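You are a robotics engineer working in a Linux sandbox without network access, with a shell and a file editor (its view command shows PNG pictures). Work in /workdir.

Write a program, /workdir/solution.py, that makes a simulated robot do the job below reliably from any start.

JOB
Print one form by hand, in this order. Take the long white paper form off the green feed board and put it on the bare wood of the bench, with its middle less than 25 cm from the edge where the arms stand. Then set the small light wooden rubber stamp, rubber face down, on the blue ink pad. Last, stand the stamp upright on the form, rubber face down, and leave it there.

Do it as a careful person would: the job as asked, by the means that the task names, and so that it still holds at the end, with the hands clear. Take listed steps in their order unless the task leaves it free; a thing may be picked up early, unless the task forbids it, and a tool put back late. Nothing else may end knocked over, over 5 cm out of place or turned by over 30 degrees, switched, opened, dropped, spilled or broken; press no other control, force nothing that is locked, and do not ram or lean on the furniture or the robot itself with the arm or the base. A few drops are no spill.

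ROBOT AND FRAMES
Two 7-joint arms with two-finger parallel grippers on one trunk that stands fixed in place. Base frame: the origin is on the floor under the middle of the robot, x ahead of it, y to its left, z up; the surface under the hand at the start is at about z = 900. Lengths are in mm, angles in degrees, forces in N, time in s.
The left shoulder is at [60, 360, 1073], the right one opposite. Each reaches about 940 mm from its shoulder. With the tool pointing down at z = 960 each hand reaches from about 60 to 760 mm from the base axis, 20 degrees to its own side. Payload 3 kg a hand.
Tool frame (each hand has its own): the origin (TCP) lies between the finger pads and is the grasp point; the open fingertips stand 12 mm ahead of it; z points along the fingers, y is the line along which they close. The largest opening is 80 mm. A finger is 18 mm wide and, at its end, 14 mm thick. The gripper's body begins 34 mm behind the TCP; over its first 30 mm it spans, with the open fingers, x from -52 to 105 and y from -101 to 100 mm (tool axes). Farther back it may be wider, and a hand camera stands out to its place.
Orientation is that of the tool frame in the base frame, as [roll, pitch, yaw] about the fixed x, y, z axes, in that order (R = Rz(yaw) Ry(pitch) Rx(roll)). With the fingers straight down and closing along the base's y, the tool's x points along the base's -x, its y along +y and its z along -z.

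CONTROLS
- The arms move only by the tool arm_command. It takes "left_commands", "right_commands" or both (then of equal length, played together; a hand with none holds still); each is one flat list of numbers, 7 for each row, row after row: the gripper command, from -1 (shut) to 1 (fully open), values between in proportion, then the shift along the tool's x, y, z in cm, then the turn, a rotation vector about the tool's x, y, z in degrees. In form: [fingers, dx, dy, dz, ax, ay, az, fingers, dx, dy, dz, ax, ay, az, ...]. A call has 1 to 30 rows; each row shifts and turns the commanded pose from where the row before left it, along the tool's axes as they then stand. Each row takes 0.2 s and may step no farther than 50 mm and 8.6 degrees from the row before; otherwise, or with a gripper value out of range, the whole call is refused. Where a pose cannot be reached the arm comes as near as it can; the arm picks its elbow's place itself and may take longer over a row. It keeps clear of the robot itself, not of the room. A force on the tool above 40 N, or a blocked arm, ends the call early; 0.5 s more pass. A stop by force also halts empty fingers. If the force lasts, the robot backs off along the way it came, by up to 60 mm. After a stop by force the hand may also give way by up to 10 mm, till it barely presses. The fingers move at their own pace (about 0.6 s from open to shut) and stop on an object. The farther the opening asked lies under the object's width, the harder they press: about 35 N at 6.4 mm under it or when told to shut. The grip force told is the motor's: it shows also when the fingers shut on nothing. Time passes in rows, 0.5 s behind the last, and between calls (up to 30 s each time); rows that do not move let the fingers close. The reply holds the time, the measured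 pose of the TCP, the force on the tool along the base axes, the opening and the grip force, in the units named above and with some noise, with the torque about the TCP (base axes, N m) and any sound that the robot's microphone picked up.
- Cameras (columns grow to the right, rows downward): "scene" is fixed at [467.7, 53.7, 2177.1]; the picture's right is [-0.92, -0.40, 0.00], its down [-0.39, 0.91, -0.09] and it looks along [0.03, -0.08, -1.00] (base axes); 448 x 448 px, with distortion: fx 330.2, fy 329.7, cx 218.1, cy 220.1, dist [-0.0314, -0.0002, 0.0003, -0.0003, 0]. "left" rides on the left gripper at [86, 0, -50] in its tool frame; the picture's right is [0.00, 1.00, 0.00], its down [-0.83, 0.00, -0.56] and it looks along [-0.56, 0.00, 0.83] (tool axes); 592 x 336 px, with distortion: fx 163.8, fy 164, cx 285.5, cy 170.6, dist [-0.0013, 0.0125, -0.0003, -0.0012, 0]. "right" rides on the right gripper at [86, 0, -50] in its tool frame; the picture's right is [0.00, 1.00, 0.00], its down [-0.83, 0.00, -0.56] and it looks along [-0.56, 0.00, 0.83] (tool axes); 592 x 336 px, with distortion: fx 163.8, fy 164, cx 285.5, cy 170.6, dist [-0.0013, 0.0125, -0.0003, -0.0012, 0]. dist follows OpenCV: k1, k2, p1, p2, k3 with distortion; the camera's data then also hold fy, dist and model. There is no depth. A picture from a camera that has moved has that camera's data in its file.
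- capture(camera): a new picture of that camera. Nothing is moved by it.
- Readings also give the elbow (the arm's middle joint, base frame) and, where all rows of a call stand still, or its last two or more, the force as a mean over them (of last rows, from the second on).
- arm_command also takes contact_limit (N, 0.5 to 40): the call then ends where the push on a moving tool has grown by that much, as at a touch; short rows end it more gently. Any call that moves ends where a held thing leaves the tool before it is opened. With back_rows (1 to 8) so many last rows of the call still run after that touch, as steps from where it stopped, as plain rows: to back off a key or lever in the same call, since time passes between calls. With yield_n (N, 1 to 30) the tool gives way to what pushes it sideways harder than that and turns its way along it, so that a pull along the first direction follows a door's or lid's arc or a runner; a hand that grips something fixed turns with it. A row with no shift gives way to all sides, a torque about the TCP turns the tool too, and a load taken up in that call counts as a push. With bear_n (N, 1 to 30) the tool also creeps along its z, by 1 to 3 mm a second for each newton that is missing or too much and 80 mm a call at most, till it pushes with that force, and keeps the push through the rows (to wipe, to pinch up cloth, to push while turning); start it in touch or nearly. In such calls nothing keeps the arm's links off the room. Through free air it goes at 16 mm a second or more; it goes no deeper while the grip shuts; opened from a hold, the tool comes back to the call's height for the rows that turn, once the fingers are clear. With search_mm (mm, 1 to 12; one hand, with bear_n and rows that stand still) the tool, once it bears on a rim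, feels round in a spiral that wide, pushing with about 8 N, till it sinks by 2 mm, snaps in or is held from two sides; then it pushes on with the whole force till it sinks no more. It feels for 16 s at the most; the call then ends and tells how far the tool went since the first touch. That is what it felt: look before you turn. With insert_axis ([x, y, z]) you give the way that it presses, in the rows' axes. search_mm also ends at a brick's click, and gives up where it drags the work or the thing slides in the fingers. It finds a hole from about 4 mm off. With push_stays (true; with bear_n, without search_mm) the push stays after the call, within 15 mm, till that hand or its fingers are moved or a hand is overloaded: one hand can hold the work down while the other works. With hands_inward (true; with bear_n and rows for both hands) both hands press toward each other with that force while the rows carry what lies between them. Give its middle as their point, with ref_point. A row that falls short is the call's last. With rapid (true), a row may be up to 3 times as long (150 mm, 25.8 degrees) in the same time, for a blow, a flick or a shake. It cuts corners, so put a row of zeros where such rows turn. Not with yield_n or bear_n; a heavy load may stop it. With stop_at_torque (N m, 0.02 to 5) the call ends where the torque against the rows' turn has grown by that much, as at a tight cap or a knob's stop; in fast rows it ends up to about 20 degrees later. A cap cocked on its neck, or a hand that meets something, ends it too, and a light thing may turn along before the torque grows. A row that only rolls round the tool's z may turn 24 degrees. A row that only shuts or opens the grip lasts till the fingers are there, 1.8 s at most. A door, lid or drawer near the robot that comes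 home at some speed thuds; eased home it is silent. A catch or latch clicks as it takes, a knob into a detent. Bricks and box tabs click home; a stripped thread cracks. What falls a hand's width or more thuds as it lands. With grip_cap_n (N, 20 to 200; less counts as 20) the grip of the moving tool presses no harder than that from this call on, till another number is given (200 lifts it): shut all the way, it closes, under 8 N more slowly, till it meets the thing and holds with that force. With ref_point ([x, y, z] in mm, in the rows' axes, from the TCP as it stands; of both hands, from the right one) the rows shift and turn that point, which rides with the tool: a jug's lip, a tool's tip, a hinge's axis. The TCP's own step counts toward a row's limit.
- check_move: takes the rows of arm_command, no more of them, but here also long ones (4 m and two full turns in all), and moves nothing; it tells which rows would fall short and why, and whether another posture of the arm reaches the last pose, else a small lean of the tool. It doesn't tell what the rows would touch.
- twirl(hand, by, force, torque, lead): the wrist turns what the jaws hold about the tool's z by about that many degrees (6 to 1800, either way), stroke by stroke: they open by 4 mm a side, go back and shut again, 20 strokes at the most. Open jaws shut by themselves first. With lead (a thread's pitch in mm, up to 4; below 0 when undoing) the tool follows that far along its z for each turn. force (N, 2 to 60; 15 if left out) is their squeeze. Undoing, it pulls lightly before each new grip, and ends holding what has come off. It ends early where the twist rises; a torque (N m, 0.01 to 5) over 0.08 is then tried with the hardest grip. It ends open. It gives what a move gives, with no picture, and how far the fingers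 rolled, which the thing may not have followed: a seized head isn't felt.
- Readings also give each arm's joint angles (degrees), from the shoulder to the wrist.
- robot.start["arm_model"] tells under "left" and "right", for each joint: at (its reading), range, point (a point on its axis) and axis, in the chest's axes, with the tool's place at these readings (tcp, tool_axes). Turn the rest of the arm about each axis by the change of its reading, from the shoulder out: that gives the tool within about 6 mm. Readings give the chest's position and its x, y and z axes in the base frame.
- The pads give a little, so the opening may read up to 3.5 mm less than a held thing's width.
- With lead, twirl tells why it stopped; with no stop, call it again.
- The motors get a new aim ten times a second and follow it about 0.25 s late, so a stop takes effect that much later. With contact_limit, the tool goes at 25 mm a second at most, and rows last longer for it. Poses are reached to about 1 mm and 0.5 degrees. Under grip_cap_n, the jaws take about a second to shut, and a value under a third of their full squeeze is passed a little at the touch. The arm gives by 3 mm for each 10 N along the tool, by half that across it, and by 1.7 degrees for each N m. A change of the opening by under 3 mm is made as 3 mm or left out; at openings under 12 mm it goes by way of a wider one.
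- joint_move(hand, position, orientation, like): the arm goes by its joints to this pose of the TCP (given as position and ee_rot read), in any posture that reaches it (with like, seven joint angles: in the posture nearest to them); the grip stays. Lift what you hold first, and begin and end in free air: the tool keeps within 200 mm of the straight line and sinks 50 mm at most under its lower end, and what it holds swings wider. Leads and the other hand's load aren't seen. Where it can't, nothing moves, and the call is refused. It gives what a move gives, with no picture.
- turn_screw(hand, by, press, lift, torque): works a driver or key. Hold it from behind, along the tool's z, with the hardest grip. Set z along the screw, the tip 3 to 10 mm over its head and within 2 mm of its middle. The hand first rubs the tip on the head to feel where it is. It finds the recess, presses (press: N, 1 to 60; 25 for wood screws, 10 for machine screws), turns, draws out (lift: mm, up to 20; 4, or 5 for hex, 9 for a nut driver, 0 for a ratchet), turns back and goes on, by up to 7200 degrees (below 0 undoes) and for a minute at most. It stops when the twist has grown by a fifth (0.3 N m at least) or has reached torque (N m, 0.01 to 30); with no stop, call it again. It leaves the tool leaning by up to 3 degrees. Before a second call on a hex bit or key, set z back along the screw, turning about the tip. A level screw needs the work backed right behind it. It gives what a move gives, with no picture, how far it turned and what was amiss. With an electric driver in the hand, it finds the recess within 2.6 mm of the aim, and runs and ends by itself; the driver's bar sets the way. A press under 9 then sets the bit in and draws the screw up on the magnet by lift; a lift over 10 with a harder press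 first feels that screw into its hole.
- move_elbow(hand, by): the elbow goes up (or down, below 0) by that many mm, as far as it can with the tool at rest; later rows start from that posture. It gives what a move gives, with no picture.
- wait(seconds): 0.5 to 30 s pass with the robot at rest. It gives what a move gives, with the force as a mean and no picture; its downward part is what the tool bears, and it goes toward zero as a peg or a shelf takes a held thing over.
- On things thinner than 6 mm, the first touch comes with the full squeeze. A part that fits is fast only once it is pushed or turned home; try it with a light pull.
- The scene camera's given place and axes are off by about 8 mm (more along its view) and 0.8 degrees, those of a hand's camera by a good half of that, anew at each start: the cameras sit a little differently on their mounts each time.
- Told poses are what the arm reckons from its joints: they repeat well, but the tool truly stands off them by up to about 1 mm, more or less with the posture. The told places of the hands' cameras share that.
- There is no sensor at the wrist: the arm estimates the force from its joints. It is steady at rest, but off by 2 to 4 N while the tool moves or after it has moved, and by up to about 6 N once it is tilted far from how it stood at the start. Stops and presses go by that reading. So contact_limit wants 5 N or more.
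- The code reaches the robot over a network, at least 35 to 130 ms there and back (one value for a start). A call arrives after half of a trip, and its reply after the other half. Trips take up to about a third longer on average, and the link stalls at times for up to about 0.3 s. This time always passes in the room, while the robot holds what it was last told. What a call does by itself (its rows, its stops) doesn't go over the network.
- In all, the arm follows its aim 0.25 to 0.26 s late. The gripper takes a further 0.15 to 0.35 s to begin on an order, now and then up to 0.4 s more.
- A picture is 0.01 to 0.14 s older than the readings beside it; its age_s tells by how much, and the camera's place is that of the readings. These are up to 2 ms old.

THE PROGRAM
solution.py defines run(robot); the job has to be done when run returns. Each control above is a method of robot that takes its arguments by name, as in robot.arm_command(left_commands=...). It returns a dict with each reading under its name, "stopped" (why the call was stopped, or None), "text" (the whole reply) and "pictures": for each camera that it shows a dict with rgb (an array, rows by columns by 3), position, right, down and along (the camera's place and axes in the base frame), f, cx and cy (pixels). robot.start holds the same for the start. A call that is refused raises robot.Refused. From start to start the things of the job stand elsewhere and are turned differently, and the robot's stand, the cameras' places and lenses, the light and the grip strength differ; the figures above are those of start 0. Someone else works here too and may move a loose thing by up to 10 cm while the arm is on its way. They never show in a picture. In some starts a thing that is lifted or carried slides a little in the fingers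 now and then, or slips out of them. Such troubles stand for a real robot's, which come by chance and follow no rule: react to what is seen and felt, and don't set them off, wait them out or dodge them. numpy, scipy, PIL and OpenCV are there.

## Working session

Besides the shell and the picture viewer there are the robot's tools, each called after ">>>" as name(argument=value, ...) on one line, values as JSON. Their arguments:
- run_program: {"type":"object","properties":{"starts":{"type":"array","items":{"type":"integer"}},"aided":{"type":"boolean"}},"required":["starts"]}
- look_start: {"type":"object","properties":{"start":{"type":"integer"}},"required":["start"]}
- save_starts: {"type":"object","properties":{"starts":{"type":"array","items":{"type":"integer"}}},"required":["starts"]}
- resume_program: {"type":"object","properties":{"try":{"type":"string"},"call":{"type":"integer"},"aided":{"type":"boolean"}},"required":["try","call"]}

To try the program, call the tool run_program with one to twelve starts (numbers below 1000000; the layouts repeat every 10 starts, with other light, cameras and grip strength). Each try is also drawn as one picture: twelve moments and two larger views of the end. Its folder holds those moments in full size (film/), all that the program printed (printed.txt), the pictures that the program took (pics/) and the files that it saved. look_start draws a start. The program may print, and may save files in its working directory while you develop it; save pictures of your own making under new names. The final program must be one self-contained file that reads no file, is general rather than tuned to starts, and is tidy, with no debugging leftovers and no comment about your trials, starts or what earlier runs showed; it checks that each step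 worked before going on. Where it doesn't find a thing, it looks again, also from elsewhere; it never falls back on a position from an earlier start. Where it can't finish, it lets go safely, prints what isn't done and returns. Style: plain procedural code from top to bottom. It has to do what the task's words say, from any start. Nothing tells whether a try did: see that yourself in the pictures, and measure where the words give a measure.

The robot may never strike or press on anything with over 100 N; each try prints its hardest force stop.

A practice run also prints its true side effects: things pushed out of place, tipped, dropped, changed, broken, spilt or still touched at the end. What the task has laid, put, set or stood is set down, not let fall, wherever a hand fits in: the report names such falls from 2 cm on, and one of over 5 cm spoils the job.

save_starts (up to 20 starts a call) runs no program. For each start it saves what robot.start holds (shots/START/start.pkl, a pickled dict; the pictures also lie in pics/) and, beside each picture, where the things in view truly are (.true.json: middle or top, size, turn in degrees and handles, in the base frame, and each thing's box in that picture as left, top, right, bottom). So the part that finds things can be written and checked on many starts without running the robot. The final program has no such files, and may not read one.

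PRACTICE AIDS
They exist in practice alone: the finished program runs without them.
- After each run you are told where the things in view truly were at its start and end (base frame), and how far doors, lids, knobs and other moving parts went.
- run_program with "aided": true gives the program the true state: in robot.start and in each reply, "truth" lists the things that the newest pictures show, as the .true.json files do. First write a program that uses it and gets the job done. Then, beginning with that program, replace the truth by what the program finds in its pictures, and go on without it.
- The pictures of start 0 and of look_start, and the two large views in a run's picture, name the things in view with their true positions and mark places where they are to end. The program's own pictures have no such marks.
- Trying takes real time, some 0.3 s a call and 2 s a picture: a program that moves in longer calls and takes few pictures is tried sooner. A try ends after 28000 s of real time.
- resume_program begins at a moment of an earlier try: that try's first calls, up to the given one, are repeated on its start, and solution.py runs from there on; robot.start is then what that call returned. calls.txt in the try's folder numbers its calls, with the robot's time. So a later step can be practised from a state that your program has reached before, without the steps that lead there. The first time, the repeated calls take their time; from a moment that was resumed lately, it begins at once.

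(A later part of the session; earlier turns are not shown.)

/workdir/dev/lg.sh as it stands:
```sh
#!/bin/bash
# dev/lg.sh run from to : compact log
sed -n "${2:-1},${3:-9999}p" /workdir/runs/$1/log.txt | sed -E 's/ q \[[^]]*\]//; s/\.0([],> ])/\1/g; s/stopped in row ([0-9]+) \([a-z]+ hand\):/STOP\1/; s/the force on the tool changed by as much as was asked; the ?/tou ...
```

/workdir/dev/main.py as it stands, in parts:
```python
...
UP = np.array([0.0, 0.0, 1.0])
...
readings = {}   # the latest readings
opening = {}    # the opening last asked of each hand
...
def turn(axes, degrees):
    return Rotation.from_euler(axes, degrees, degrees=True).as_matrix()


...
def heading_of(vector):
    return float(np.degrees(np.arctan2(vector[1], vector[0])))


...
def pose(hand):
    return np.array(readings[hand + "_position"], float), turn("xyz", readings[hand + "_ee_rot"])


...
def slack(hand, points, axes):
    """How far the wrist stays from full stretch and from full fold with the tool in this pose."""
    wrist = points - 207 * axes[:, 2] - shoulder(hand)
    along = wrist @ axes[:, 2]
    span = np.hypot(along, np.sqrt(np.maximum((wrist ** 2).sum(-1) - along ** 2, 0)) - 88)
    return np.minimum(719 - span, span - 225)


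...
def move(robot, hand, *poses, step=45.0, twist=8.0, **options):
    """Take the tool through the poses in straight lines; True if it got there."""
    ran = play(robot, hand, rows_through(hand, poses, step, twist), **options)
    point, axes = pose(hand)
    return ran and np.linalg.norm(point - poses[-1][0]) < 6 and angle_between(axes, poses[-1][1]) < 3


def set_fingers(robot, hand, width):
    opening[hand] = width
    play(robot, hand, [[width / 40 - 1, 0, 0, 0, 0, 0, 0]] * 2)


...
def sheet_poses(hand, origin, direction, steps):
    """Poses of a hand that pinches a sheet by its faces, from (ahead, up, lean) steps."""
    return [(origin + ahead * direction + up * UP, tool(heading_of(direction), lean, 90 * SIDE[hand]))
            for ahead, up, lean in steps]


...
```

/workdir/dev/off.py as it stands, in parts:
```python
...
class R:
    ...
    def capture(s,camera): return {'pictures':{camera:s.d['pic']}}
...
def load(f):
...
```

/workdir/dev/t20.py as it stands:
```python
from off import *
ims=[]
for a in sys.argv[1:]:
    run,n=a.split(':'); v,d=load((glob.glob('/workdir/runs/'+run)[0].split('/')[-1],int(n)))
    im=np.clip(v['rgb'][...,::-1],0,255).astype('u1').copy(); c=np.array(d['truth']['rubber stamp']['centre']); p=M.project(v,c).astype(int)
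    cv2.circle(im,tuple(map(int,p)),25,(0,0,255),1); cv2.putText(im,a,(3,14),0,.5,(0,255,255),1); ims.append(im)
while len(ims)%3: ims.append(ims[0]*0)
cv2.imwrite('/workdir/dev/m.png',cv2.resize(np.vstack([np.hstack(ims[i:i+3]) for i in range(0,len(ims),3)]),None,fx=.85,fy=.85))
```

View /workdir/dev/m.png

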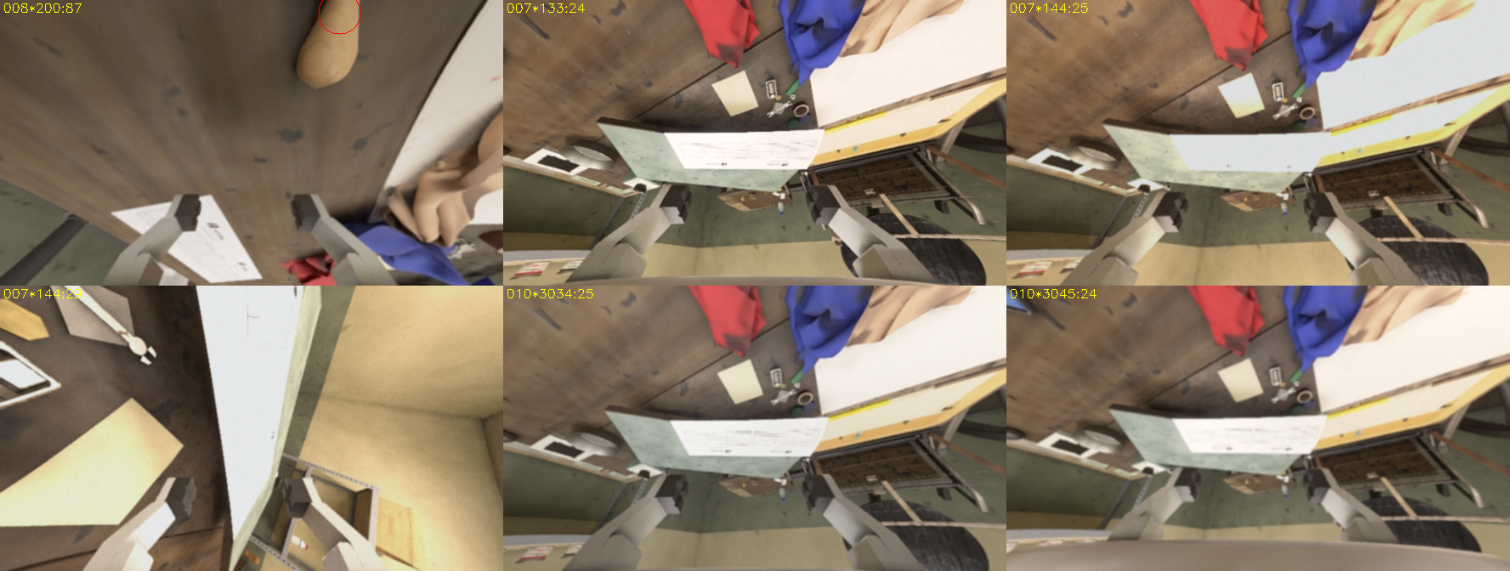

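```bash
cd /workdir && ls -d runs/*226; python dev/t20.py 008*226:63 008*226:97 010*3023:40; ls runs/010_start3023 runs/010_start3023/film; W=200 dev/lg.sh 010_start3023 38 66; grep -E "^(2[6-9]|3[0-9]) " runs/010_start3023/log.txt | grep arm_c | cut -c1-130
```

```text
runs/008_start226
runs/009_start226
runs/010_start3023:
c003.pkl
c006.pkl
c009.pkl
c012.pkl
c015.pkl
c018.pkl
c021.pkl
c024.pkl
c029.pkl
c034.pkl
c041.pkl
c044.pkl
c046.pkl
c049.pkl
c052.pkl
c055.pkl
c060.pkl
c066.pkl
c070.pkl
c073.pkl
c076.pkl
c081.pkl
c087.pkl
c090.pkl
c093.pkl
c098.pkl
c104.pkl
calls.txt
film
film.png
log.txt
pics
printed.txt
solution.py

runs/010_start3023/film:
00_0s.png
01_15s.png
02_28s.png
03_43s.png
04_54s.png
05_70s.png
06_87s.png
07_103s.png
08_118s.png
09_133s.png
10_153s.png
11_168s.png
35 left t 57.6 [441, 35.8, 1163.2] w 1.6 
36 left t 62.8 [309.7, 29.3, 932.5] w 1.3 
37 left t 64.2 [309.8, 29.3, 932.6] w 25.5 
38 left t 66.8 [280.9, 30.3, 1030.2] w 25.5 
39 left t 69.7 [329.8, 60.3, 1190.6] w 80.1 
41 cap left <F [397, 30, 903]  1> <S [613, 293, 939] 93 0> <P [450, -531, 914] 2 >
    find_form_on_bench {middle=[399.3, 29.4, 900] yaw=95.97 score=0.93 size=[401.9, 161] found=[1, 1, 1, 1]}
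    form_in_place True
42 left t 73.8 [269.9, 380, 1300.7] w 80.1 
44 cap left <F [397, 30, 903]  1> <S [613, 293, 939] 93 0> <P [450, -531, 914] 2 >
46 cap right <F [397, 30, 903]  1> <S [613, 293, 939] 93 0> <P [450, -531, 914] 2 >
    find_pad None
    find_pad {middle=[449.7, -529.9, 914] yaw=2.29 score=0.84 size=[97.6, 60.1] found=[1, 1, 1, 1]}
    find_stamp {foot=[613.7, 292.5, 900] axes=[yaw96 tilt0] match=0.86 visible=1.00 rank=1.14}
    find_stamp {foot=[612.6, 296.4, 900] axes=[yaw94 tilt0] match=0.86 visible=1.00 rank=1.14}
    choose_spot [475, -245, 900]
47 left t 80.2 [613.1, 295, 1072.6] w 66 
49 cap left <F [397, 30, 903]  1> <S [613, 293, 939] 93 0> <P [450, -531, 914] 2 >
    find_stamp {foot=[614.4, 293.1, 900] axes=[yaw94 tilt0] match=0.96 visible=1.00 rank=1.24}
50 left t 82.7 [613.6, 293.3, 1016.7] w 66 
52 cap left <F [397, 30, 903]  1> <S [613, 293, 939] 93 0> <P [450, -531, 914] 2 >
    find_stamp {foot=[614.2, 292.5, 900] axes=[yaw94 tilt0] match=0.92 visible=1.00 rank=1.20}
53 left t 87.1 [614.4, 292.4, 957.2] w 66 
55 cap left <F [397, 30, 903]  1> <S [613, 293, 939] 93 0> <P [450, -531, 914] 2 >
56 left t 89.9 [614.5, 292.4, 957.4] w 29.6 
    pick_stamp ([0.6, 0, 57.4], [yaw79 tilt180])
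    plan_way ([614.2, 292.5, 930], [475, 50, 930], [475, -245, 930])
57 left t 91.1 [614.6, 292.5, 987.5] w 29.6 
58 left t 97 [475.2, -245.1, 987.1] w 29.6 
26 arm_c left t 42.7 [776.4, -49.6, 1095.4] w 60.1 q [22, 34, 6, 88, -39, 4, -54] 
27 arm_c left t 44.2 [792.7, -54.5, 1021.4] w 60.1 q [38, 45, -18, 84, -40, -11, -39] 
30 arm_c left t 48.3 [829.1, -74.1, 995.9] w 60.1 q [29, 55, -7, 69, -40, -5, -45] 
31 arm_c left t 49.9 [829.2, -73.9, 995.7] w 1.6 q [29, 55, -7, 69, -40, -5, -45] 
32 arm_c left t 53.7 [700.3, -10.1, 1161.6] w 1.6 q [10, 30, 29, 69, -17, 72, -78] 
35 arm_c left t 57.6 [441.0, 35.8, 1163.2] w 1.6 q [9, -18, 31, 124, 2, 64, -50] 
36 arm_c left t 62.8 [309.7, 29.3, 932.5] w 1.3 q [-2, -25, 64, 162, -15, 17, -12] 
37 arm_c left t 64.2 [309.8, 29.3, 932.6] w 25.5 q [-2, -25, 64, 162, -15, 17, -12] 
38 arm_c left t 66.8 [280.9, 30.3, 1030.2] w 25.5 q [29, -32, 32, 155, 5, 45, -34] 
39 arm_c left t 69.7 [329.8, 60.3, 1190.6] w 80.1 q [6, -35, 32, 129, 18, 82, 32] Traceback (most recent call last):
  File "/workdir/dev/t20.py", line 4, in <module>
    run,n=a.split(':'); v,d=load((glob.glob('/workdir/runs/'+run)[0].split('/')[-1],int(n)))
                            ~~~~^^^^^^^^^^^^^^^^^^^^^^^^^^^^^^^^^^^^^^^^^^^^^^^^^^^^^^^^^^^^
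  File "/workdir/dev/off.py", line 13, in load
    v,d=raw(f); run=os.path.dirname(f); h=d['hand']
        ~~~^^^
  File "/workdir/dev/off.py", line 9, in raw
    d=pickle.load(open(f,'rb')); return M.snapshot(R(d),d['hand']),d
                  ~~~~^^^^^^^^
FileNotFoundError: [Errno 2] No such file or directory: '/workdir/runs/010_start3023/c040.pkl'
```

View /workdir/dev/m.png

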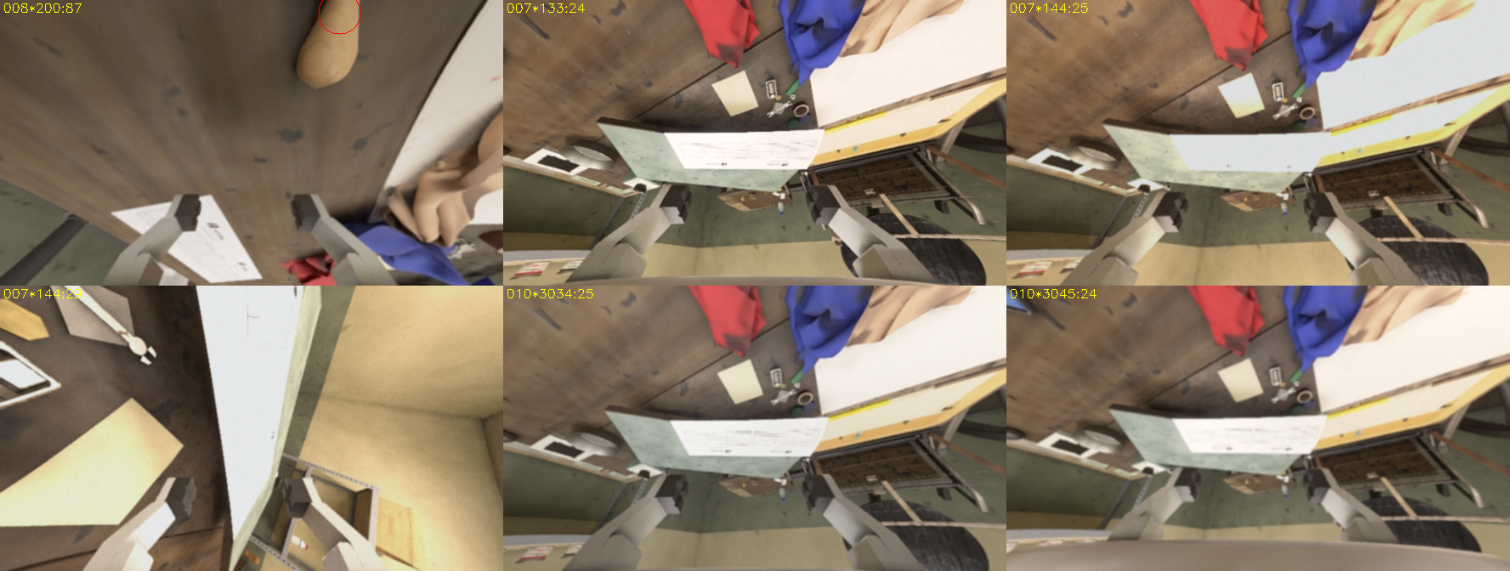

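```bash
cd /workdir && python dev/t20.py 008*226:63 008*226:97 010*3023:34 010*3023:41 010*3023:98 010*3023:104; python - <<'E'
import pickle,glob,numpy as np
for run in sorted(glob.glob('/workdir/runs/010*')+glob.glob('/workdir/runs/007*')):
    fs=sorted(glob.glob(run+'/c[0-9]*.pkl'))
    for f in fs[::-1]:
        d=pickle.load(open(f,'rb'))
        if 'overtime form' in d['truth']:
            T=d['truth']['overtime form']; print(run[-12:],{k:v for k,v in T.items() if k not in('box','name','size')}); break
E
```

```text
007_start100 {'centre': [347.0, 34.0, 900.0], 'corners': [[447.0, -156.0, 900.0], [406.0, 241.0, 900.0], [247.0, 225.0, 900.0], [288.0, -173.0, 900.0]], 'top_z': 901.0, 'own_corners': [[247.0, 225.0, 900.0], [288.0, -173.0, 900.0], [447.0, -156.0, 900.0], [406.0, 241.0, 900.0]], 'lies_open': 1.0}
007_start111 {'centre': [378.0, 107.0, 900.0], 'corners': [[442.0, -99.0, 900.0], [473.0, 300.0, 900.0], [313.0, 312.0, 900.0], [283.0, -87.0, 900.0]], 'top_z': 900.0, 'own_corners': [[313.0, 312.0, 900.0], [283.0, -87.0, 900.0], [442.0, -99.0, 900.0], [473.0, 300.0, 900.0]], 'lies_open': 1.0}
007_start122 {'centre': [325.0, 104.0, 900.0], 'corners': [[411.0, -93.0, 900.0], [399.0, 307.0, 900.0], [239.0, 302.0, 900.0], [251.0, -98.0, 900.0]], 'top_z': 900.0, 'own_corners': [[239.0, 302.0, 900.0], [251.0, -98.0, 900.0], [411.0, -93.0, 900.0], [399.0, 307.0, 900.0]], 'lies_open': 1.0}
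007_start133 {'centre': [384.0, 37.0, 900.0], 'corners': [[468.0, -161.0, 900.0], [460.0, 239.0, 900.0], [300.0, 235.0, 900.0], [308.0, -164.0, 900.0]], 'top_z': 900.0, 'own_corners': [[300.0, 235.0, 900.0], [308.0, -164.0, 900.0], [468.0, -161.0, 900.0], [460.0, 239.0, 900.0]], 'lies_open': 1.0}
007_start144 {'centre': [370.0, 23.0, 900.0], 'corners': [[448.0, -178.0, 900.0], [452.0, 222.0, 900.0], [292.0, 223.0, 900.0], [288.0, -177.0, 900.0]], 'top_z': 900.0, 'own_corners': [[292.0, 223.0, 900.0], [288.0, -177.0, 900.0], [448.0, -178.0, 900.0], [452.0, 222.0, 900.0]], 'lies_open': 1.0}
007_start155 {'centre': [381.0, 100.0, 900.0], 'corners': [[482.0, -90.0, 900.0], [439.0, 307.0, 900.0], [280.0, 290.0, 900.0], [323.0, -107.0, 900.0]], 'top_z': 900.0, 'own_corners': [[280.0, 290.0, 900.0], [323.0, -107.0, 900.0], [482.0, -90.0, 900.0], [439.0, 307.0, 900.0]], 'lies_open': 1.0}
007_start166 {'centre': [322.0, 102.0, 900.0], 'corners': [[403.0, -98.0, 900.0], [400.0, 302.0, 900.0], [240.0, 301.0, 900.0], [243.0, -99.0, 900.0]], 'top_z': 900.0, 'own_corners': [[240.0, 301.0, 900.0], [243.0, -99.0, 900.0], [403.0, -98.0, 900.0], [400.0, 302.0, 900.0]], 'lies_open': 1.0}
007_start177 {'centre': [381.0, 139.0, 900.0], 'corners': [[464.0, -60.0, 900.0], [458.0, 340.0, 900.0], [298.0, 338.0, 900.0], [304.0, -62.0, 900.0]], 'top_z': 901.0, 'own_corners': [[298.0, 338.0, 900.0], [304.0, -62.0, 900.0], [464.0, -60.0, 900.0], [458.0, 340.0, 900.0]], 'lies_open': 1.0}
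007_start188 {'centre': [298.0, 103.0, 900.0], 'corners': [[376.0, -98.0, 900.0], [379.0, 302.0, 900.0], [219.0, 304.0, 900.0], [216.0, -96.0, 900.0]], 'top_z': 900.0, 'own_corners': [[219.0, 304.0, 900.0], [216.0, -96.0, 900.0], [376.0, -98.0, 900.0], [379.0, 302.0, 900.0]], 'lies_open': 1.0}
007_start199 {'centre': [355.0, 10.0, 900.0], 'corners': [[427.0, -193.0, 900.0], [444.0, 207.0, 900.0], [284.0, 214.0, 900.0], [267.0, -186.0, 900.0]], 'top_z': 900.0, 'own_corners': [[284.0, 214.0, 900.0], [267.0, -186.0, 900.0], [427.0, -193.0, 900.0], [444.0, 207.0, 900.0]], 'lies_open': 1.0}
010_start245 {'centre': [383.0, 100.0, 900.0], 'corners': [[483.0, -91.0, 900.0], [443.0, 307.0, 900.0], [284.0, 292.0, 900.0], [323.0, -107.0, 900.0]], 'top_z': 900.0, 'own_corners': [[284.0, 292.0, 900.0], [323.0, -107.0, 900.0], [483.0, -91.0, 900.0], [443.0, 307.0, 900.0]], 'lies_open': 1.0}
10_start3001 {'centre': [372.0, 107.0, 900.0], 'corners': [[437.0, -98.0, 900.0], [467.0, 301.0, 900.0], [307.0, 313.0, 900.0], [278.0, -86.0, 900.0]], 'top_z': 900.0, 'own_corners': [[307.0, 313.0, 900.0], [278.0, -86.0, 900.0], [437.0, -98.0, 900.0], [467.0, 301.0, 900.0]], 'lies_open': 1.0}
10_start3012 {'centre': [325.0, 105.0, 900.0], 'corners': [[410.0, -92.0, 900.0], [399.0, 308.0, 900.0], [239.0, 303.0, 900.0], [250.0, -97.0, 900.0]], 'top_z': 900.0, 'own_corners': [[239.0, 303.0, 900.0], [250.0, -97.0, 900.0], [410.0, -92.0, 900.0], [399.0, 308.0, 900.0]], 'lies_open': 1.0}
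10_start3023 {'centre': [397.0, 30.0, 901.0], 'corners': [[495.0, -162.0, 904.0], [458.0, 237.0, 900.0], [299.0, 221.0, 900.0], [336.0, -175.0, 911.0]], 'top_z': 911.0, 'own_corners': [[299.0, 221.0, 900.0], [336.0, -175.0, 911.0], [495.0, -162.0, 904.0], [458.0, 237.0, 900.0]], 'lies_open': 1.0}
10_start3034 {'centre': [370.0, 32.0, 900.0], 'corners': [[456.0, -166.0, 900.0], [445.0, 234.0, 900.0], [285.0, 229.0, 900.0], [296.0, -170.0, 900.0]], 'top_z': 900.0, 'own_corners': [[285.0, 229.0, 900.0], [296.0, -170.0, 900.0], [456.0, -166.0, 900.0], [445.0, 234.0, 900.0]], 'lies_open': 1.0}
10_start3045 {'centre': [382.0, 99.0, 900.0], 'corners': [[478.0, -94.0, 900.0], [445.0, 305.0, 900.0], [285.0, 292.0, 900.0], [318.0, -107.0, 900.0]], 'top_z': 900.0, 'own_corners': [[285.0, 292.0, 900.0], [318.0, -107.0, 900.0], [478.0, -94.0, 900.0], [445.0, 305.0, 900.0]], 'lies_open': 1.0}
10_start3056 {'centre': [321.0, 100.0, 900.0], 'corners': [[404.0, -99.0, 900.0], [397.0, 301.0, 900.0], [237.0, 298.0, 900.0], [244.0, -102.0, 900.0]], 'top_z': 900.0, 'own_corners': [[237.0, 298.0, 900.0], [244.0, -102.0, 900.0], [404.0, -99.0, 900.0], [397.0, 301.0, 900.0]], 'lies_open': 1.0}
10_start3067 {'centre': [392.0, 105.0, 900.0], 'corners': [[455.0, -101.0, 900.0], [488.0, 297.0, 900.0], [328.0, 310.0, 900.0], [296.0, -88.0, 900.0]], 'top_z': 900.0, 'own_corners': [[328.0, 310.0, 900.0], [296.0, -88.0, 900.0], [455.0, -101.0, 900.0], [488.0, 297.0, 900.0]], 'lies_open': 1.0}
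10_start3078 {'centre': [300.0, 99.0, 900.0], 'corners': [[381.0, -100.0, 900.0], [379.0, 300.0, 900.0], [219.0, 299.0, 900.0], [221.0, -101.0, 900.0]], 'top_z': 900.0, 'own_corners': [[219.0, 299.0, 900.0], [221.0, -101.0, 900.0], [381.0, -100.0, 900.0], [379.0, 300.0, 900.0]], 'lies_open': 1.0}
10_start3089 {'centre': [357.0, 9.0, 900.0], 'corners': [[429.0, -194.0, 900.0], [445.0, 205.0, 900.0], [285.0, 212.0, 900.0], [269.0, -188.0, 900.0]], 'top_z': 901.0, 'own_corners': [[285.0, 212.0, 900.0], [269.0, -188.0, 900.0], [429.0, -194.0, 900.0], [445.0, 205.0, 900.0]], 'lies_open': 1.0}
10_start3090 {'centre': [345.0, 35.0, 900.0], 'corners': [[444.0, -156.0, 900.0], [405.0, 242.0, 900.0], [246.0, 226.0, 900.0], [285.0, -172.0, 900.0]], 'top_z': 900.0, 'own_corners': [[246.0, 226.0, 900.0], [285.0, -172.0, 900.0], [444.0, -156.0, 900.0], [405.0, 242.0, 900.0]], 'lies_open': 1.0}
10_start3101 {'centre': [378.0, 104.0, 900.0], 'corners': [[441.0, -101.0, 900.0], [474.0, 297.0, 900.0], [315.0, 310.0, 900.0], [282.0, -88.0, 900.0]], 'top_z': 901.0, 'own_corners': [[315.0, 310.0, 900.0], [282.0, -88.0, 900.0], [441.0, -101.0, 900.0], [474.0, 297.0, 900.0]], 'lies_open': 1.0}
```

View /workdir/dev/m.png

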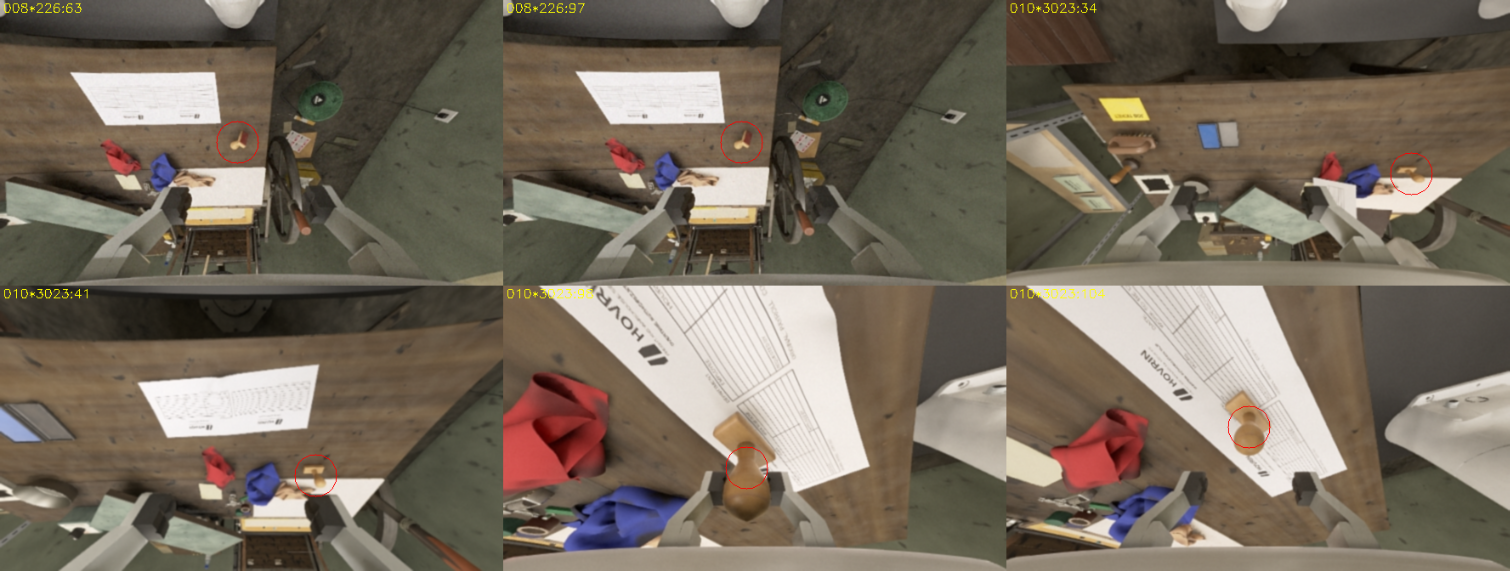

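```bash
cd /workdir && python - <<'E'
import pickle,glob,numpy as np
for run in ['007_start133','008_start213','010_start3023','010_start3034','007_start144','010_start3067','007_start177']:
    print(run)
    for f in sorted(glob.glob('/workdir/runs/'+run+'/c0[234][0-9].pkl')):
        d=pickle.load(open(f,'rb'))
        if d['by'] in('pinch_form','lay_form') or 27<int(f[-7:-4])<37:
            T=d['truth'].get('overtime form'); r=d['readings']
            if T: print('  ',f[-8:-4],np.array(T['centre']).astype(int).tolist(),np.array(T['own_corners']).astype(int).tolist(),T['lies_open'],r['left_position'],r['right_position'])
E
grep -hE "^(2[6-9]|3[0-9]) " runs/007_start133/log.txt runs/008_start213/log.txt| grep arm_c | cut -c1-130; grep choose_form runs/007_start133/log.txt runs/008_start213/log.txt runs/010_start3023/log.txt
```

```text
007_start133
   c029 [895, -103, 985] [[915, 110, 964], [734, -246, 986], [877, -317, 987], [1055, 41, 986]] 1.0 [790.5, -56.8, 1021.5] [268.9, -379.7, 1298.8]
   c034 [686, -6, 1072] [[683, 183, 1130], [549, -132, 1138], [592, -161, 986], [733, 166, 979]] 0.32 [697.8, -13.3, 1161.0] [268.9, -379.7, 1298.9]
008_start213
   c029 [895, -103, 985] [[915, 110, 964], [734, -246, 986], [877, -317, 987], [1055, 41, 986]] 1.0 [790.5, -55.9, 1020.8] [270.1, -379.2, 1301.0]
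   c034 [683, -2, 1071] [[682, 184, 1130], [540, -119, 1131], [586, -151, 981], [733, 168, 979]] 0.32 [698.3, -11.8, 1160.4] [270.1, -379.1, 1301.0]
010_start3023
   c029 [895, -103, 985] [[915, 110, 964], [734, -246, 986], [877, -317, 987], [1055, 41, 986]] 1.0 [792.4, -55.0, 1021.4] [270.0, -379.3, 1302.2]
   c034 [712, -1, 1062] [[674, 149, 1059], [548, -32, 1054], [634, -107, 942], [804, 119, 971]] 0.54 [700.3, -10.4, 1161.9] [270.0, -379.5, 1302.0]
010_start3034
   c029 [876, -39, 985] [[904, 173, 964], [709, -175, 986], [849, -252, 987], [1042, 98, 986]] 1.0 [773.2, 11.7, 1021.2] [269.0, -379.1, 1300.3]
   c034 [674, 70, 1070] [[674, 253, 1122], [516, -23, 1120], [570, -63, 975], [735, 228, 976]] 0.37 [683.0, 60.0, 1161.6] [269.0, -379.1, 1300.3]
007_start144
   c029 [876, -39, 985] [[905, 172, 964], [709, -175, 986], [849, -253, 987], [1042, 97, 986]] 1.0 [774.0, 11.4, 1019.9] [271.1, -381.5, 1299.3]
   c034 [671, 69, 1072] [[676, 258, 1130], [530, -55, 1139], [571, -83, 987], [726, 239, 980]] 0.31 [682.7, 59.0, 1160.3] [271.0, -381.5, 1299.3]
010_start3067
   c025 [873, -202, 985] [[917, 7, 964], [697, -326, 986], [831, -413, 987], [1049, -78, 986]] 1.0 [270.0, 380.7, 1299.8] [776.7, -144.9, 1020.5]
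   c030 [679, -80, 1073] [[695, 107, 1131], [528, -190, 1136], [570, -224, 986], [744, 86, 981]] 0.32 [270.0, 380.6, 1299.8] [690.3, -89.4, 1160.1]
007_start177
   c025 [873, -202, 985] [[917, 7, 964], [697, -326, 986], [831, -413, 987], [1049, -78, 986]] 1.0 [269.6, 380.1, 1299.7] [773.8, -144.2, 1020.9]
   c030 [677, -82, 1075] [[700, 107, 1131], [529, -195, 1145], [564, -228, 993], [746, 83, 980]] 0.3 [269.6, 380.0, 1299.7] [688.5, -91.7, 1161.3]
26 arm_c left t 43.8 [777.6, -48.2, 1096.2] w 60.0 q [20, 34, 8, 87, -46, 5, -48] 
27 arm_c left t 45.1 [790.7, -56.4, 1022.0] w 60.0 q [37, 45, -18, 82, -52, -10, -28] 
30 arm_c left t 48.9 [827.8, -73.9, 996.2] w 60.0 q [29, 55, -6, 68, -50, -4, -36] 
31 arm_c left t 50.5 [827.8, -73.8, 996.1] w 1.5 q [29, 55, -6, 68, -50, -4, -36] 
32 arm_c left t 54.3 [698.0, -13.6, 1160.2] w 1.5 q [8, 31, 33, 70, -19, 72, -76] 
35 arm_c left t 58.2 [441.1, 35.4, 1164.8] w 1.5 q [4, -19, 34, 124, 5, 64, -52] 
36 arm_c left t 63.3 [310.3, 31.8, 932.5] w 1.5 q [-4, -27, 67, 162, -8, 16, -17] 
37 arm_c left t 64.7 [310.3, 31.8, 932.5] w 24.5 q [-4, -27, 67, 162, -8, 16, -17] 
38 arm_c left t 67.2 [280.2, 29.5, 1031.1] w 24.5 q [24, -33, 37, 155, 9, 46, -36] 
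39 arm_c left t 70.2 [331.3, 60.4, 1189.8] w 80.0 q [1, -37, 36, 129, 20, 83, 29] 
26 arm_c left t 42.1 [775.6, -48.6, 1095.8] w 60.1 q [21, 34, 6, 88, -42, 4, -50] 
27 arm_c left t 43.4 [790.0, -56.3, 1021.2] w 60.1 q [37, 45, -18, 83, -46, -11, -34] 
30 arm_c left t 47.2 [828.9, -72.5, 996.5] w 60.1 q [28, 55, -6, 68, -45, -4, -42] 
31 arm_c left t 48.8 [828.9, -72.6, 996.5] w 1.4 q [28, 55, -6, 68, -45, -4, -42] 
32 arm_c left t 52.5 [698.3, -11.8, 1160.2] w 1.4 q [9, 30, 31, 71, -18, 71, -77] 
35 arm_c left t 56.4 [441.8, 36.1, 1165.6] w 1.4 q [7, -18, 32, 123, 3, 65, -51] 
36 arm_c left t 61.6 [310.4, 31.5, 933.1] w 1.4 q [-2, -26, 65, 162, -11, 17, -14] 
37 arm_c left t 63.1 [310.0, 31.4, 933.2] w 25.3 q [-3, -26, 66, 162, -12, 16, -14] 
38 arm_c left t 65.7 [281.3, 29.8, 1029.9] w 25.3 q [27, -32, 34, 155, 6, 46, -34] 
39 arm_c left t 68.6 [329.4, 60.6, 1190.4] w 79.9 q [5, -36, 33, 129, 19, 82, 30] 
runs/007_start133/log.txt:    choose_form_place [376.1, 33.1, 900.0]
runs/008_start213/log.txt:    choose_form_place [376.1, 33.1, 900.0]
runs/010_start3023/log.txt:    choose_form_place [376.1, 33.1, 900.0]
```

```bash
cd /workdir && cat > dev/test_lift.py <<'E'


def _test(robot):
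    readings.update(robot.start); opening.update(left=0, right=80)
    hand = "left"
    p, ax = pose(hand)
    direction = ax[:, 2] * [1, 1, 0]; direction /= np.linalg.norm(direction)
    edge = p - 14 * direction - 10 * UP
    def show(tag):
        rep = robot.r.capture(camera="scene")
        T = {t["name"]: t for t in rep["truth"]}.get("overtime form")
        print(tag, readings["left_grip_width"], T and np.round((np.array(T["own_corners"]) - edge) @ turn("z", heading_of(direction))).astype(int).tolist(), T and T["lies_open"])
    show("start")
    for step in ((7, 37, 53), (0, 65, 47), (-22, 95, 37), (-45, 125, 28), (-87, 150, 20), (-130, 175, 12), (-130, 175, 0), (-130, 175, -12), (-130, 175, 12)):
        move(robot, hand, *sheet_poses(hand, edge, direction, [step]), step=15, twist=4)
        show(step)
E
cat dev/main.py dev/test_lift.py dev/harness.py > solution.py; sed -n 28,34p runs/010_start3023/calls.txt | cut -c1-150
```

```text
28 45.3 s wait
29 45.4 s capture
30 48.3 s arm_command
31 49.9 s arm_command
32 53.7 s arm_command
33 54.7 s wait
34 54.8 s capture
```

>>> resume_program(try="010_start3023", call=31, aided=true)

```text
start 3023: the program ran to its end; ended at 61 s after 19 calls; force stops 0; side effects: form is still touched; picture: runs/011_start3023/film.png
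truly, at the start (base frame, mm): overtime form middle [895.0, -103.0, 985.0], its own corners [[915.0, 110.0, 964.0], [734.0, -246.0, 986.0], [877.0, -317.0, 987.0], [1055.0, 41.0, 986.0]], 100% lying open; front bench strip top [379.0, -28.0, 900.0], turned -88.0 degrees; rubber stamp middle [613.0, 293.0, 939.0], turned 93.0 degrees; stamp pad top [450.0, -531.0, 914.0], turned 2.0 degrees; rag middle [629.0, -20.0, 918.0], its own corners [[633.0, -18.0, 900.0], [671.0, 32.0, 914.0], [637.0, 26.0, 918.0], [525.0, -32.0, 903.0]], 20% lying open; rag middle [703.0, 113.0, 919.0], its own corners [[716.0, 121.0, 900.0], [797.0, 75.0, 920.0], [761.0, 123.0, 958.0], [593.0, 156.0, 900.0]], 26% lying open; rag middle [736.0, 225.0, 913.0], its own corners [[740.0, 242.0, 901.0], [732.0, 143.0, 900.0], [725.0, 254.0, 922.0], [761.0, 335.0, 900.0]], 26% lying open; ink pad middle [449.0, -495.0, 908.0], turned 2.0 degrees; numbering head middle [779.0, 18.0, 912.0], turned -100.0 degrees; plastic spacer middle [802.0, 71.0, 903.0], turned -55.0 degrees; packing board middle [766.0, -68.0, 902.0], its own corners [[719.0, -23.0, 900.0], [714.0, -108.0, 900.0], [814.0, -114.0, 900.0], [819.0, -29.0, 900.0]], 100% lying open; brass plug middle [813.0, 27.0, 903.0], turned -68.0 degrees; small spanner middle [847.0, 19.0, 905.0], turned -78.0 degrees; lead spacer middle [847.0, 19.0, 902.0], turned -38.0 degrees
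truly, at the end (base frame, mm): overtime form middle [699.0, 0.0, 1062.0], its own corners [[662.0, 159.0, 1079.0], [537.0, -41.0, 1074.0], [611.0, -112.0, 951.0], [775.0, 135.0, 967.0]], 50% lying open; front bench strip top [379.0, -28.0, 900.0], turned -88.0 degrees; rubber stamp middle [613.0, 293.0, 939.0], turned 93.0 degrees; stamp pad top [450.0, -531.0, 914.0], turned 2.0 degrees; rag middle [629.0, -20.0, 918.0], its own corners [[633.0, -18.0, 900.0], [671.0, 32.0, 914.0], [637.0, 26.0, 918.0], [525.0, -32.0, 903.0]], 20% lying open; numbering head middle [779.0, 18.0, 912.0], turned -100.0 degrees; rag middle [703.0, 113.0, 919.0], its own corners [[716.0, 121.0, 900.0], [797.0, 75.0, 920.0], [756.0, 120.0, 943.0], [593.0, 156.0, 900.0]], 26% lying open; packing board middle [766.0, -68.0, 902.0], its own corners [[719.0, -23.0, 900.0], [714.0, -108.0, 900.0], [814.0, -114.0, 900.0], [819.0, -29.0, 900.0]], 100% lying open; plastic spacer middle [802.0, 71.0, 903.0], turned -55.0 degrees; small spanner middle [847.0, 19.0, 905.0], turned -78.0 degrees; lead spacer middle [847.0, 19.0, 902.0], turned -38.0 degrees; tape roll middle [870.0, 71.0, 909.0], turned -88.0 degrees; bottle cap middle [909.0, 43.0, 909.0], turned -88.0 degrees; bottle cap middle [908.0, 77.0, 907.0], turned -88.0 degrees; rag middle [736.0, 225.0, 912.0], its own corners [[740.0, 242.0, 901.0], [732.0, 143.0, 900.0], [725.0, 254.0, 922.0], [761.0, 335.0, 900.0]], 26% lying open; feed board middle [922.0, -229.0, 975.0], turned to -0.0 degrees (shut 0.0, open 35.0)
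truly, parts that move: feed board turns from 0 (shut) to 35 (open) degrees: -0 at the start, -0 to -0 on the way, -0 at the end
start 1.6 [[13, 204, 4], [11, -196, 5], [171, -197, -1], [172, 202, 0]] 1.0
(7, 37, 53) 1.6 [[5, 205, 30], [0, -195, 28], [155, -198, -1], [160, 202, 0]] 1.0
(0, 65, 47) 1.6 [[-5, 204, 58], [-9, -196, 56], [136, -197, -1], [139, 203, 0]] 0.93
(-22, 95, 37) 1.6 [[-29, 204, 89], [-30, -196, 89], [98, -196, -1], [99, 204, 0]] 0.82
(-45, 125, 28) 1.6 [[-59, 203, 116], [-45, -196, 125], [53, -195, 1], [28, 203, -16]] 0.61
(-87, 150, 20) 1.6 [[-208, 144, 96], [-193, -153, 103], [-115, -168, -36], [-129, 164, -42]] 0.42
(-130, 175, 12) 1.6 [[-225, 165, 127], [-253, -119, 98], [-171, -105, -39], [-171, 146, -22]] 0.33
(-130, 175, 0) 1.6 [[-202, 185, 153], [-213, -176, 161], [-206, -163, 1], [-153, 187, 1]] 0.22
(-130, 175, -12) 1.6 [[-116, 203, 172], [-135, -196, 174], [-155, -196, 16], [-127, 202, 13]] 0.14
(-130, 175, 12) 1.6 [[-234, 134, 88], [-260, -107, 89], [-161, -134, -34], [-118, 165, -17]] 0.51
```

```bash
cd /workdir && cat > dev/test_lift.py <<'E'


def _test(robot):
    readings.update(robot.start); opening.update(left=0, right=80)
    hand = "left"
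    p, ax = pose(hand)
    direction = ax[:, 2] * [1, 1, 0]; direction /= np.linalg.norm(direction)
    edge = p - 14 * direction - 10 * UP
    def show(tag):
        rep = robot.r.capture(camera="scene")
        T = {t["name"]: t for t in rep["truth"]}.get("overtime form")
        print(tag, readings["left_grip_width"], T and np.round((np.array(T["own_corners"]) - edge) @ turn("z", heading_of(direction))).astype(int).tolist(), T and T["lies_open"], T and T["top_z"], round(float(slack(hand, *pose(hand)))))
    print(move(robot, hand, *sheet_poses(hand, edge, direction, [(0, 65, 47), (-45, 125, 25), (-140, 175, 0)]), step=15, twist=4))
    show("up")
    edge, direction = np.array([376.0, 33, 900]), turn("z", 2)[:, 0]
    for step in ((70, 265, -2), (70, 165, 0), (45, 148, 10), (15, 125, 18), (-25, 90, 25), (-50, 55, 30), (-65, 32, 30)):
        move(robot, hand, *sheet_poses(hand, edge, direction, [step]), step=25 if step[1] > 200 else 14, twist=4)
        show(step)
    set_fingers(robot, hand, 25)
    move(robot, hand, *sheet_poses(hand, edge, direction, [(-105, 34, 30), (-95, 130, 15)]), step=15)
    show("end")
E
cat dev/main.py dev/test_lift.py dev/harness.py > solution.py
```

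```text
(no output)
```

>>> resume_program(try="010_start3023", call=31, aided=true)

```text
start 3023: the program ran to its end; ended at 70 s after 19 calls; force stops 0; side effects: none; picture: runs/012_start3023/film.png
truly, at the start (base frame, mm): overtime form middle [895.0, -103.0, 985.0], its own corners [[915.0, 110.0, 964.0], [734.0, -246.0, 986.0], [877.0, -317.0, 987.0], [1055.0, 41.0, 986.0]], 100% lying open; front bench strip top [379.0, -28.0, 900.0], turned -88.0 degrees; rubber stamp middle [613.0, 293.0, 939.0], turned 93.0 degrees; stamp pad top [450.0, -531.0, 914.0], turned 2.0 degrees; rag middle [629.0, -20.0, 918.0], its own corners [[633.0, -18.0, 900.0], [671.0, 32.0, 914.0], [637.0, 26.0, 918.0], [525.0, -32.0, 903.0]], 20% lying open; rag middle [703.0, 113.0, 919.0], its own corners [[716.0, 121.0, 900.0], [797.0, 75.0, 920.0], [761.0, 123.0, 958.0], [593.0, 156.0, 900.0]], 26% lying open; rag middle [736.0, 225.0, 913.0], its own corners [[740.0, 242.0, 901.0], [732.0, 143.0, 900.0], [725.0, 254.0, 922.0], [761.0, 335.0, 900.0]], 26% lying open; ink pad middle [449.0, -495.0, 908.0], turned 2.0 degrees; numbering head middle [779.0, 18.0, 912.0], turned -100.0 degrees; plastic spacer middle [802.0, 71.0, 903.0], turned -55.0 degrees; packing board middle [766.0, -68.0, 902.0], its own corners [[719.0, -23.0, 900.0], [714.0, -108.0, 900.0], [814.0, -114.0, 900.0], [819.0, -29.0, 900.0]], 100% lying open; brass plug middle [813.0, 27.0, 903.0], turned -68.0 degrees; small spanner middle [847.0, 19.0, 905.0], turned -78.0 degrees; lead spacer middle [847.0, 19.0, 902.0], turned -38.0 degrees
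truly, at the end (base frame, mm): overtime form middle [384.0, 36.0, 900.0], its own corners [[299.0, 234.0, 900.0], [310.0, -166.0, 900.0], [470.0, -162.0, 900.0], [459.0, 238.0, 900.0]], 100% lying open; front bench strip top [379.0, -28.0, 900.0], turned -88.0 degrees; rubber stamp middle [613.0, 293.0, 939.0], turned 93.0 degrees; stamp pad top [450.0, -531.0, 914.0], turned 2.0 degrees; rag middle [629.0, -20.0, 918.0], its own corners [[633.0, -18.0, 900.0], [671.0, 32.0, 914.0], [637.0, 26.0, 918.0], [525.0, -32.0, 903.0]], 20% lying open; rag middle [703.0, 113.0, 919.0], its own corners [[716.0, 121.0, 900.0], [797.0, 75.0, 920.0], [761.0, 123.0, 958.0], [593.0, 156.0, 900.0]], 26% lying open
truly, parts that move: feed board turns from 0 (shut) to 35 (open) degrees: -0 at the start, -0 to -0 on the way, -0 at the end
True
up 1.6 [[-226, 174, 135], [-267, -137, 135], [-204, -156, -10], [-141, 186, 0]] 0.39 1161.0 13
(70, 265, -2) 1.3 [[94, 201, 262], [105, -194, 261], [93, -193, 102], [87, 200, 102]] 0.12 1164.0 200
(70, 165, 0) 1.3 [[93, 201, 163], [92, -196, 164], [81, -197, 5], [80, 200, 4]] 0.12 1065.0 238
(45, 148, 10) 1.3 [[42, 204, 147], [45, -196, 151], [63, -198, 0], [71, 202, 0]] 0.26 1051.0 183
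(15, 125, 18) 1.3 [[9, 203, 123], [7, -196, 122], [105, -197, 0], [107, 203, 0]] 0.65 1025.0 137
(-25, 90, 25) 1.3 [[-30, 203, 85], [-34, -197, 85], [93, -198, 0], [97, 202, 0]] 0.81 989.0 88
(-50, 55, 30) 1.3 [[-55, 202, 51], [-57, -197, 50], [88, -198, 0], [91, 202, 0]] 0.93 955.0 64
(-65, 32, 30) 1.3 [[-69, 204, 26], [-72, -197, 26], [83, -198, 0], [86, 202, 0]] 0.99 932.0 53
end 25.5 [[-70, 204, 0], [-73, -197, 0], [87, -198, 0], [90, 202, 0]] 1.0 901.0 94
```

```bash
cd /workdir && python - <<'E'
import pickle,glob,numpy as np
for run in sorted(glob.glob('/workdir/runs/00[6789]*')+glob.glob('/workdir/runs/010*')):
    fs=sorted(glob.glob(run+'/c[0-9]*.pkl')); tr={}; picked=False
    for f in fs:
        d=pickle.load(open(f,'rb')); r=d['readings']
        if any(18<r[h+'_grip_width']<35 for h in('left','right')): picked=True
        for n,T in d['truth'].items():
            if n=='rubber stamp' and picked: continue
            if n in('rubber stamp','stamp pad'): tr.setdefault(n,[]).append(T.get('centre',T.get('top')))
    out=[(n,np.ptp(np.array(v),axis=0).max()) for n,v in tr.items()]
    if any(o[1]>4 for o in out): print(run[-12:],out)
print('checked')
E
grep -l "moved" runs/*/printed.txt runs/*/calls.txt | head; head -c 600 runs/010_start3023/calls.txt
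```

```text
007_start155 [('rubber stamp', np.float64(193.0)), ('stamp pad', np.float64(0.0))]
008_start200 [('rubber stamp', np.float64(234.0)), ('stamp pad', np.float64(0.0))]
008_start213 [('rubber stamp', np.float64(752.0)), ('stamp pad', np.float64(8.0))]
008_start226 [('rubber stamp', np.float64(206.0)), ('stamp pad', np.float64(0.0))]
008_start237 [('rubber stamp', np.float64(170.0)), ('stamp pad', np.float64(0.0))]
009_start226 [('rubber stamp', np.float64(206.0)), ('stamp pad', np.float64(0.0))]
009_start237 [('rubber stamp', np.float64(467.0)), ('stamp pad', np.float64(0.0))]
10_start3034 [('rubber stamp', np.float64(224.0)), ('stamp pad', np.float64(0.0))]
10_start3078 [('rubber stamp', np.float64(79.0)), ('stamp pad', np.float64(0.0))]
10_start3101 [('rubber stamp', np.float64(369.0)), ('stamp pad', np.float64(0.0))]
checked
runs/005_start9/printed.txt
1 2.4 s arm_command
2 3.4 s wait
3 3.5 s capture
4 7.5 s arm_command
5 8.6 s wait
6 8.6 s capture
7 11.0 s arm_command
8 12.1 s wait
9 12.2 s capture
10 14.9 s arm_command
11 16.0 s wait
12 16.1 s capture
13 19.8 s arm_command
14 20.9 s wait
15 21.0 s capture
16 23.4 s arm_command
17 24.4 s wait
18 24.5 s capture
19 28.0 s arm_command
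20 29.1 s wait
21 29.2 s capture
22 31.6 s arm_command
23 32.7 s wait
24 32.8 s capture
25 36.8 s arm_command
26 42.7 s arm_command
27 44.2 s arm_command
28 45.3 s wait
29 45.4 s capture
30 48.3 s arm_command
31 49.9 s arm_command
32 53.7 s arm_command
33 54.7 s 
```

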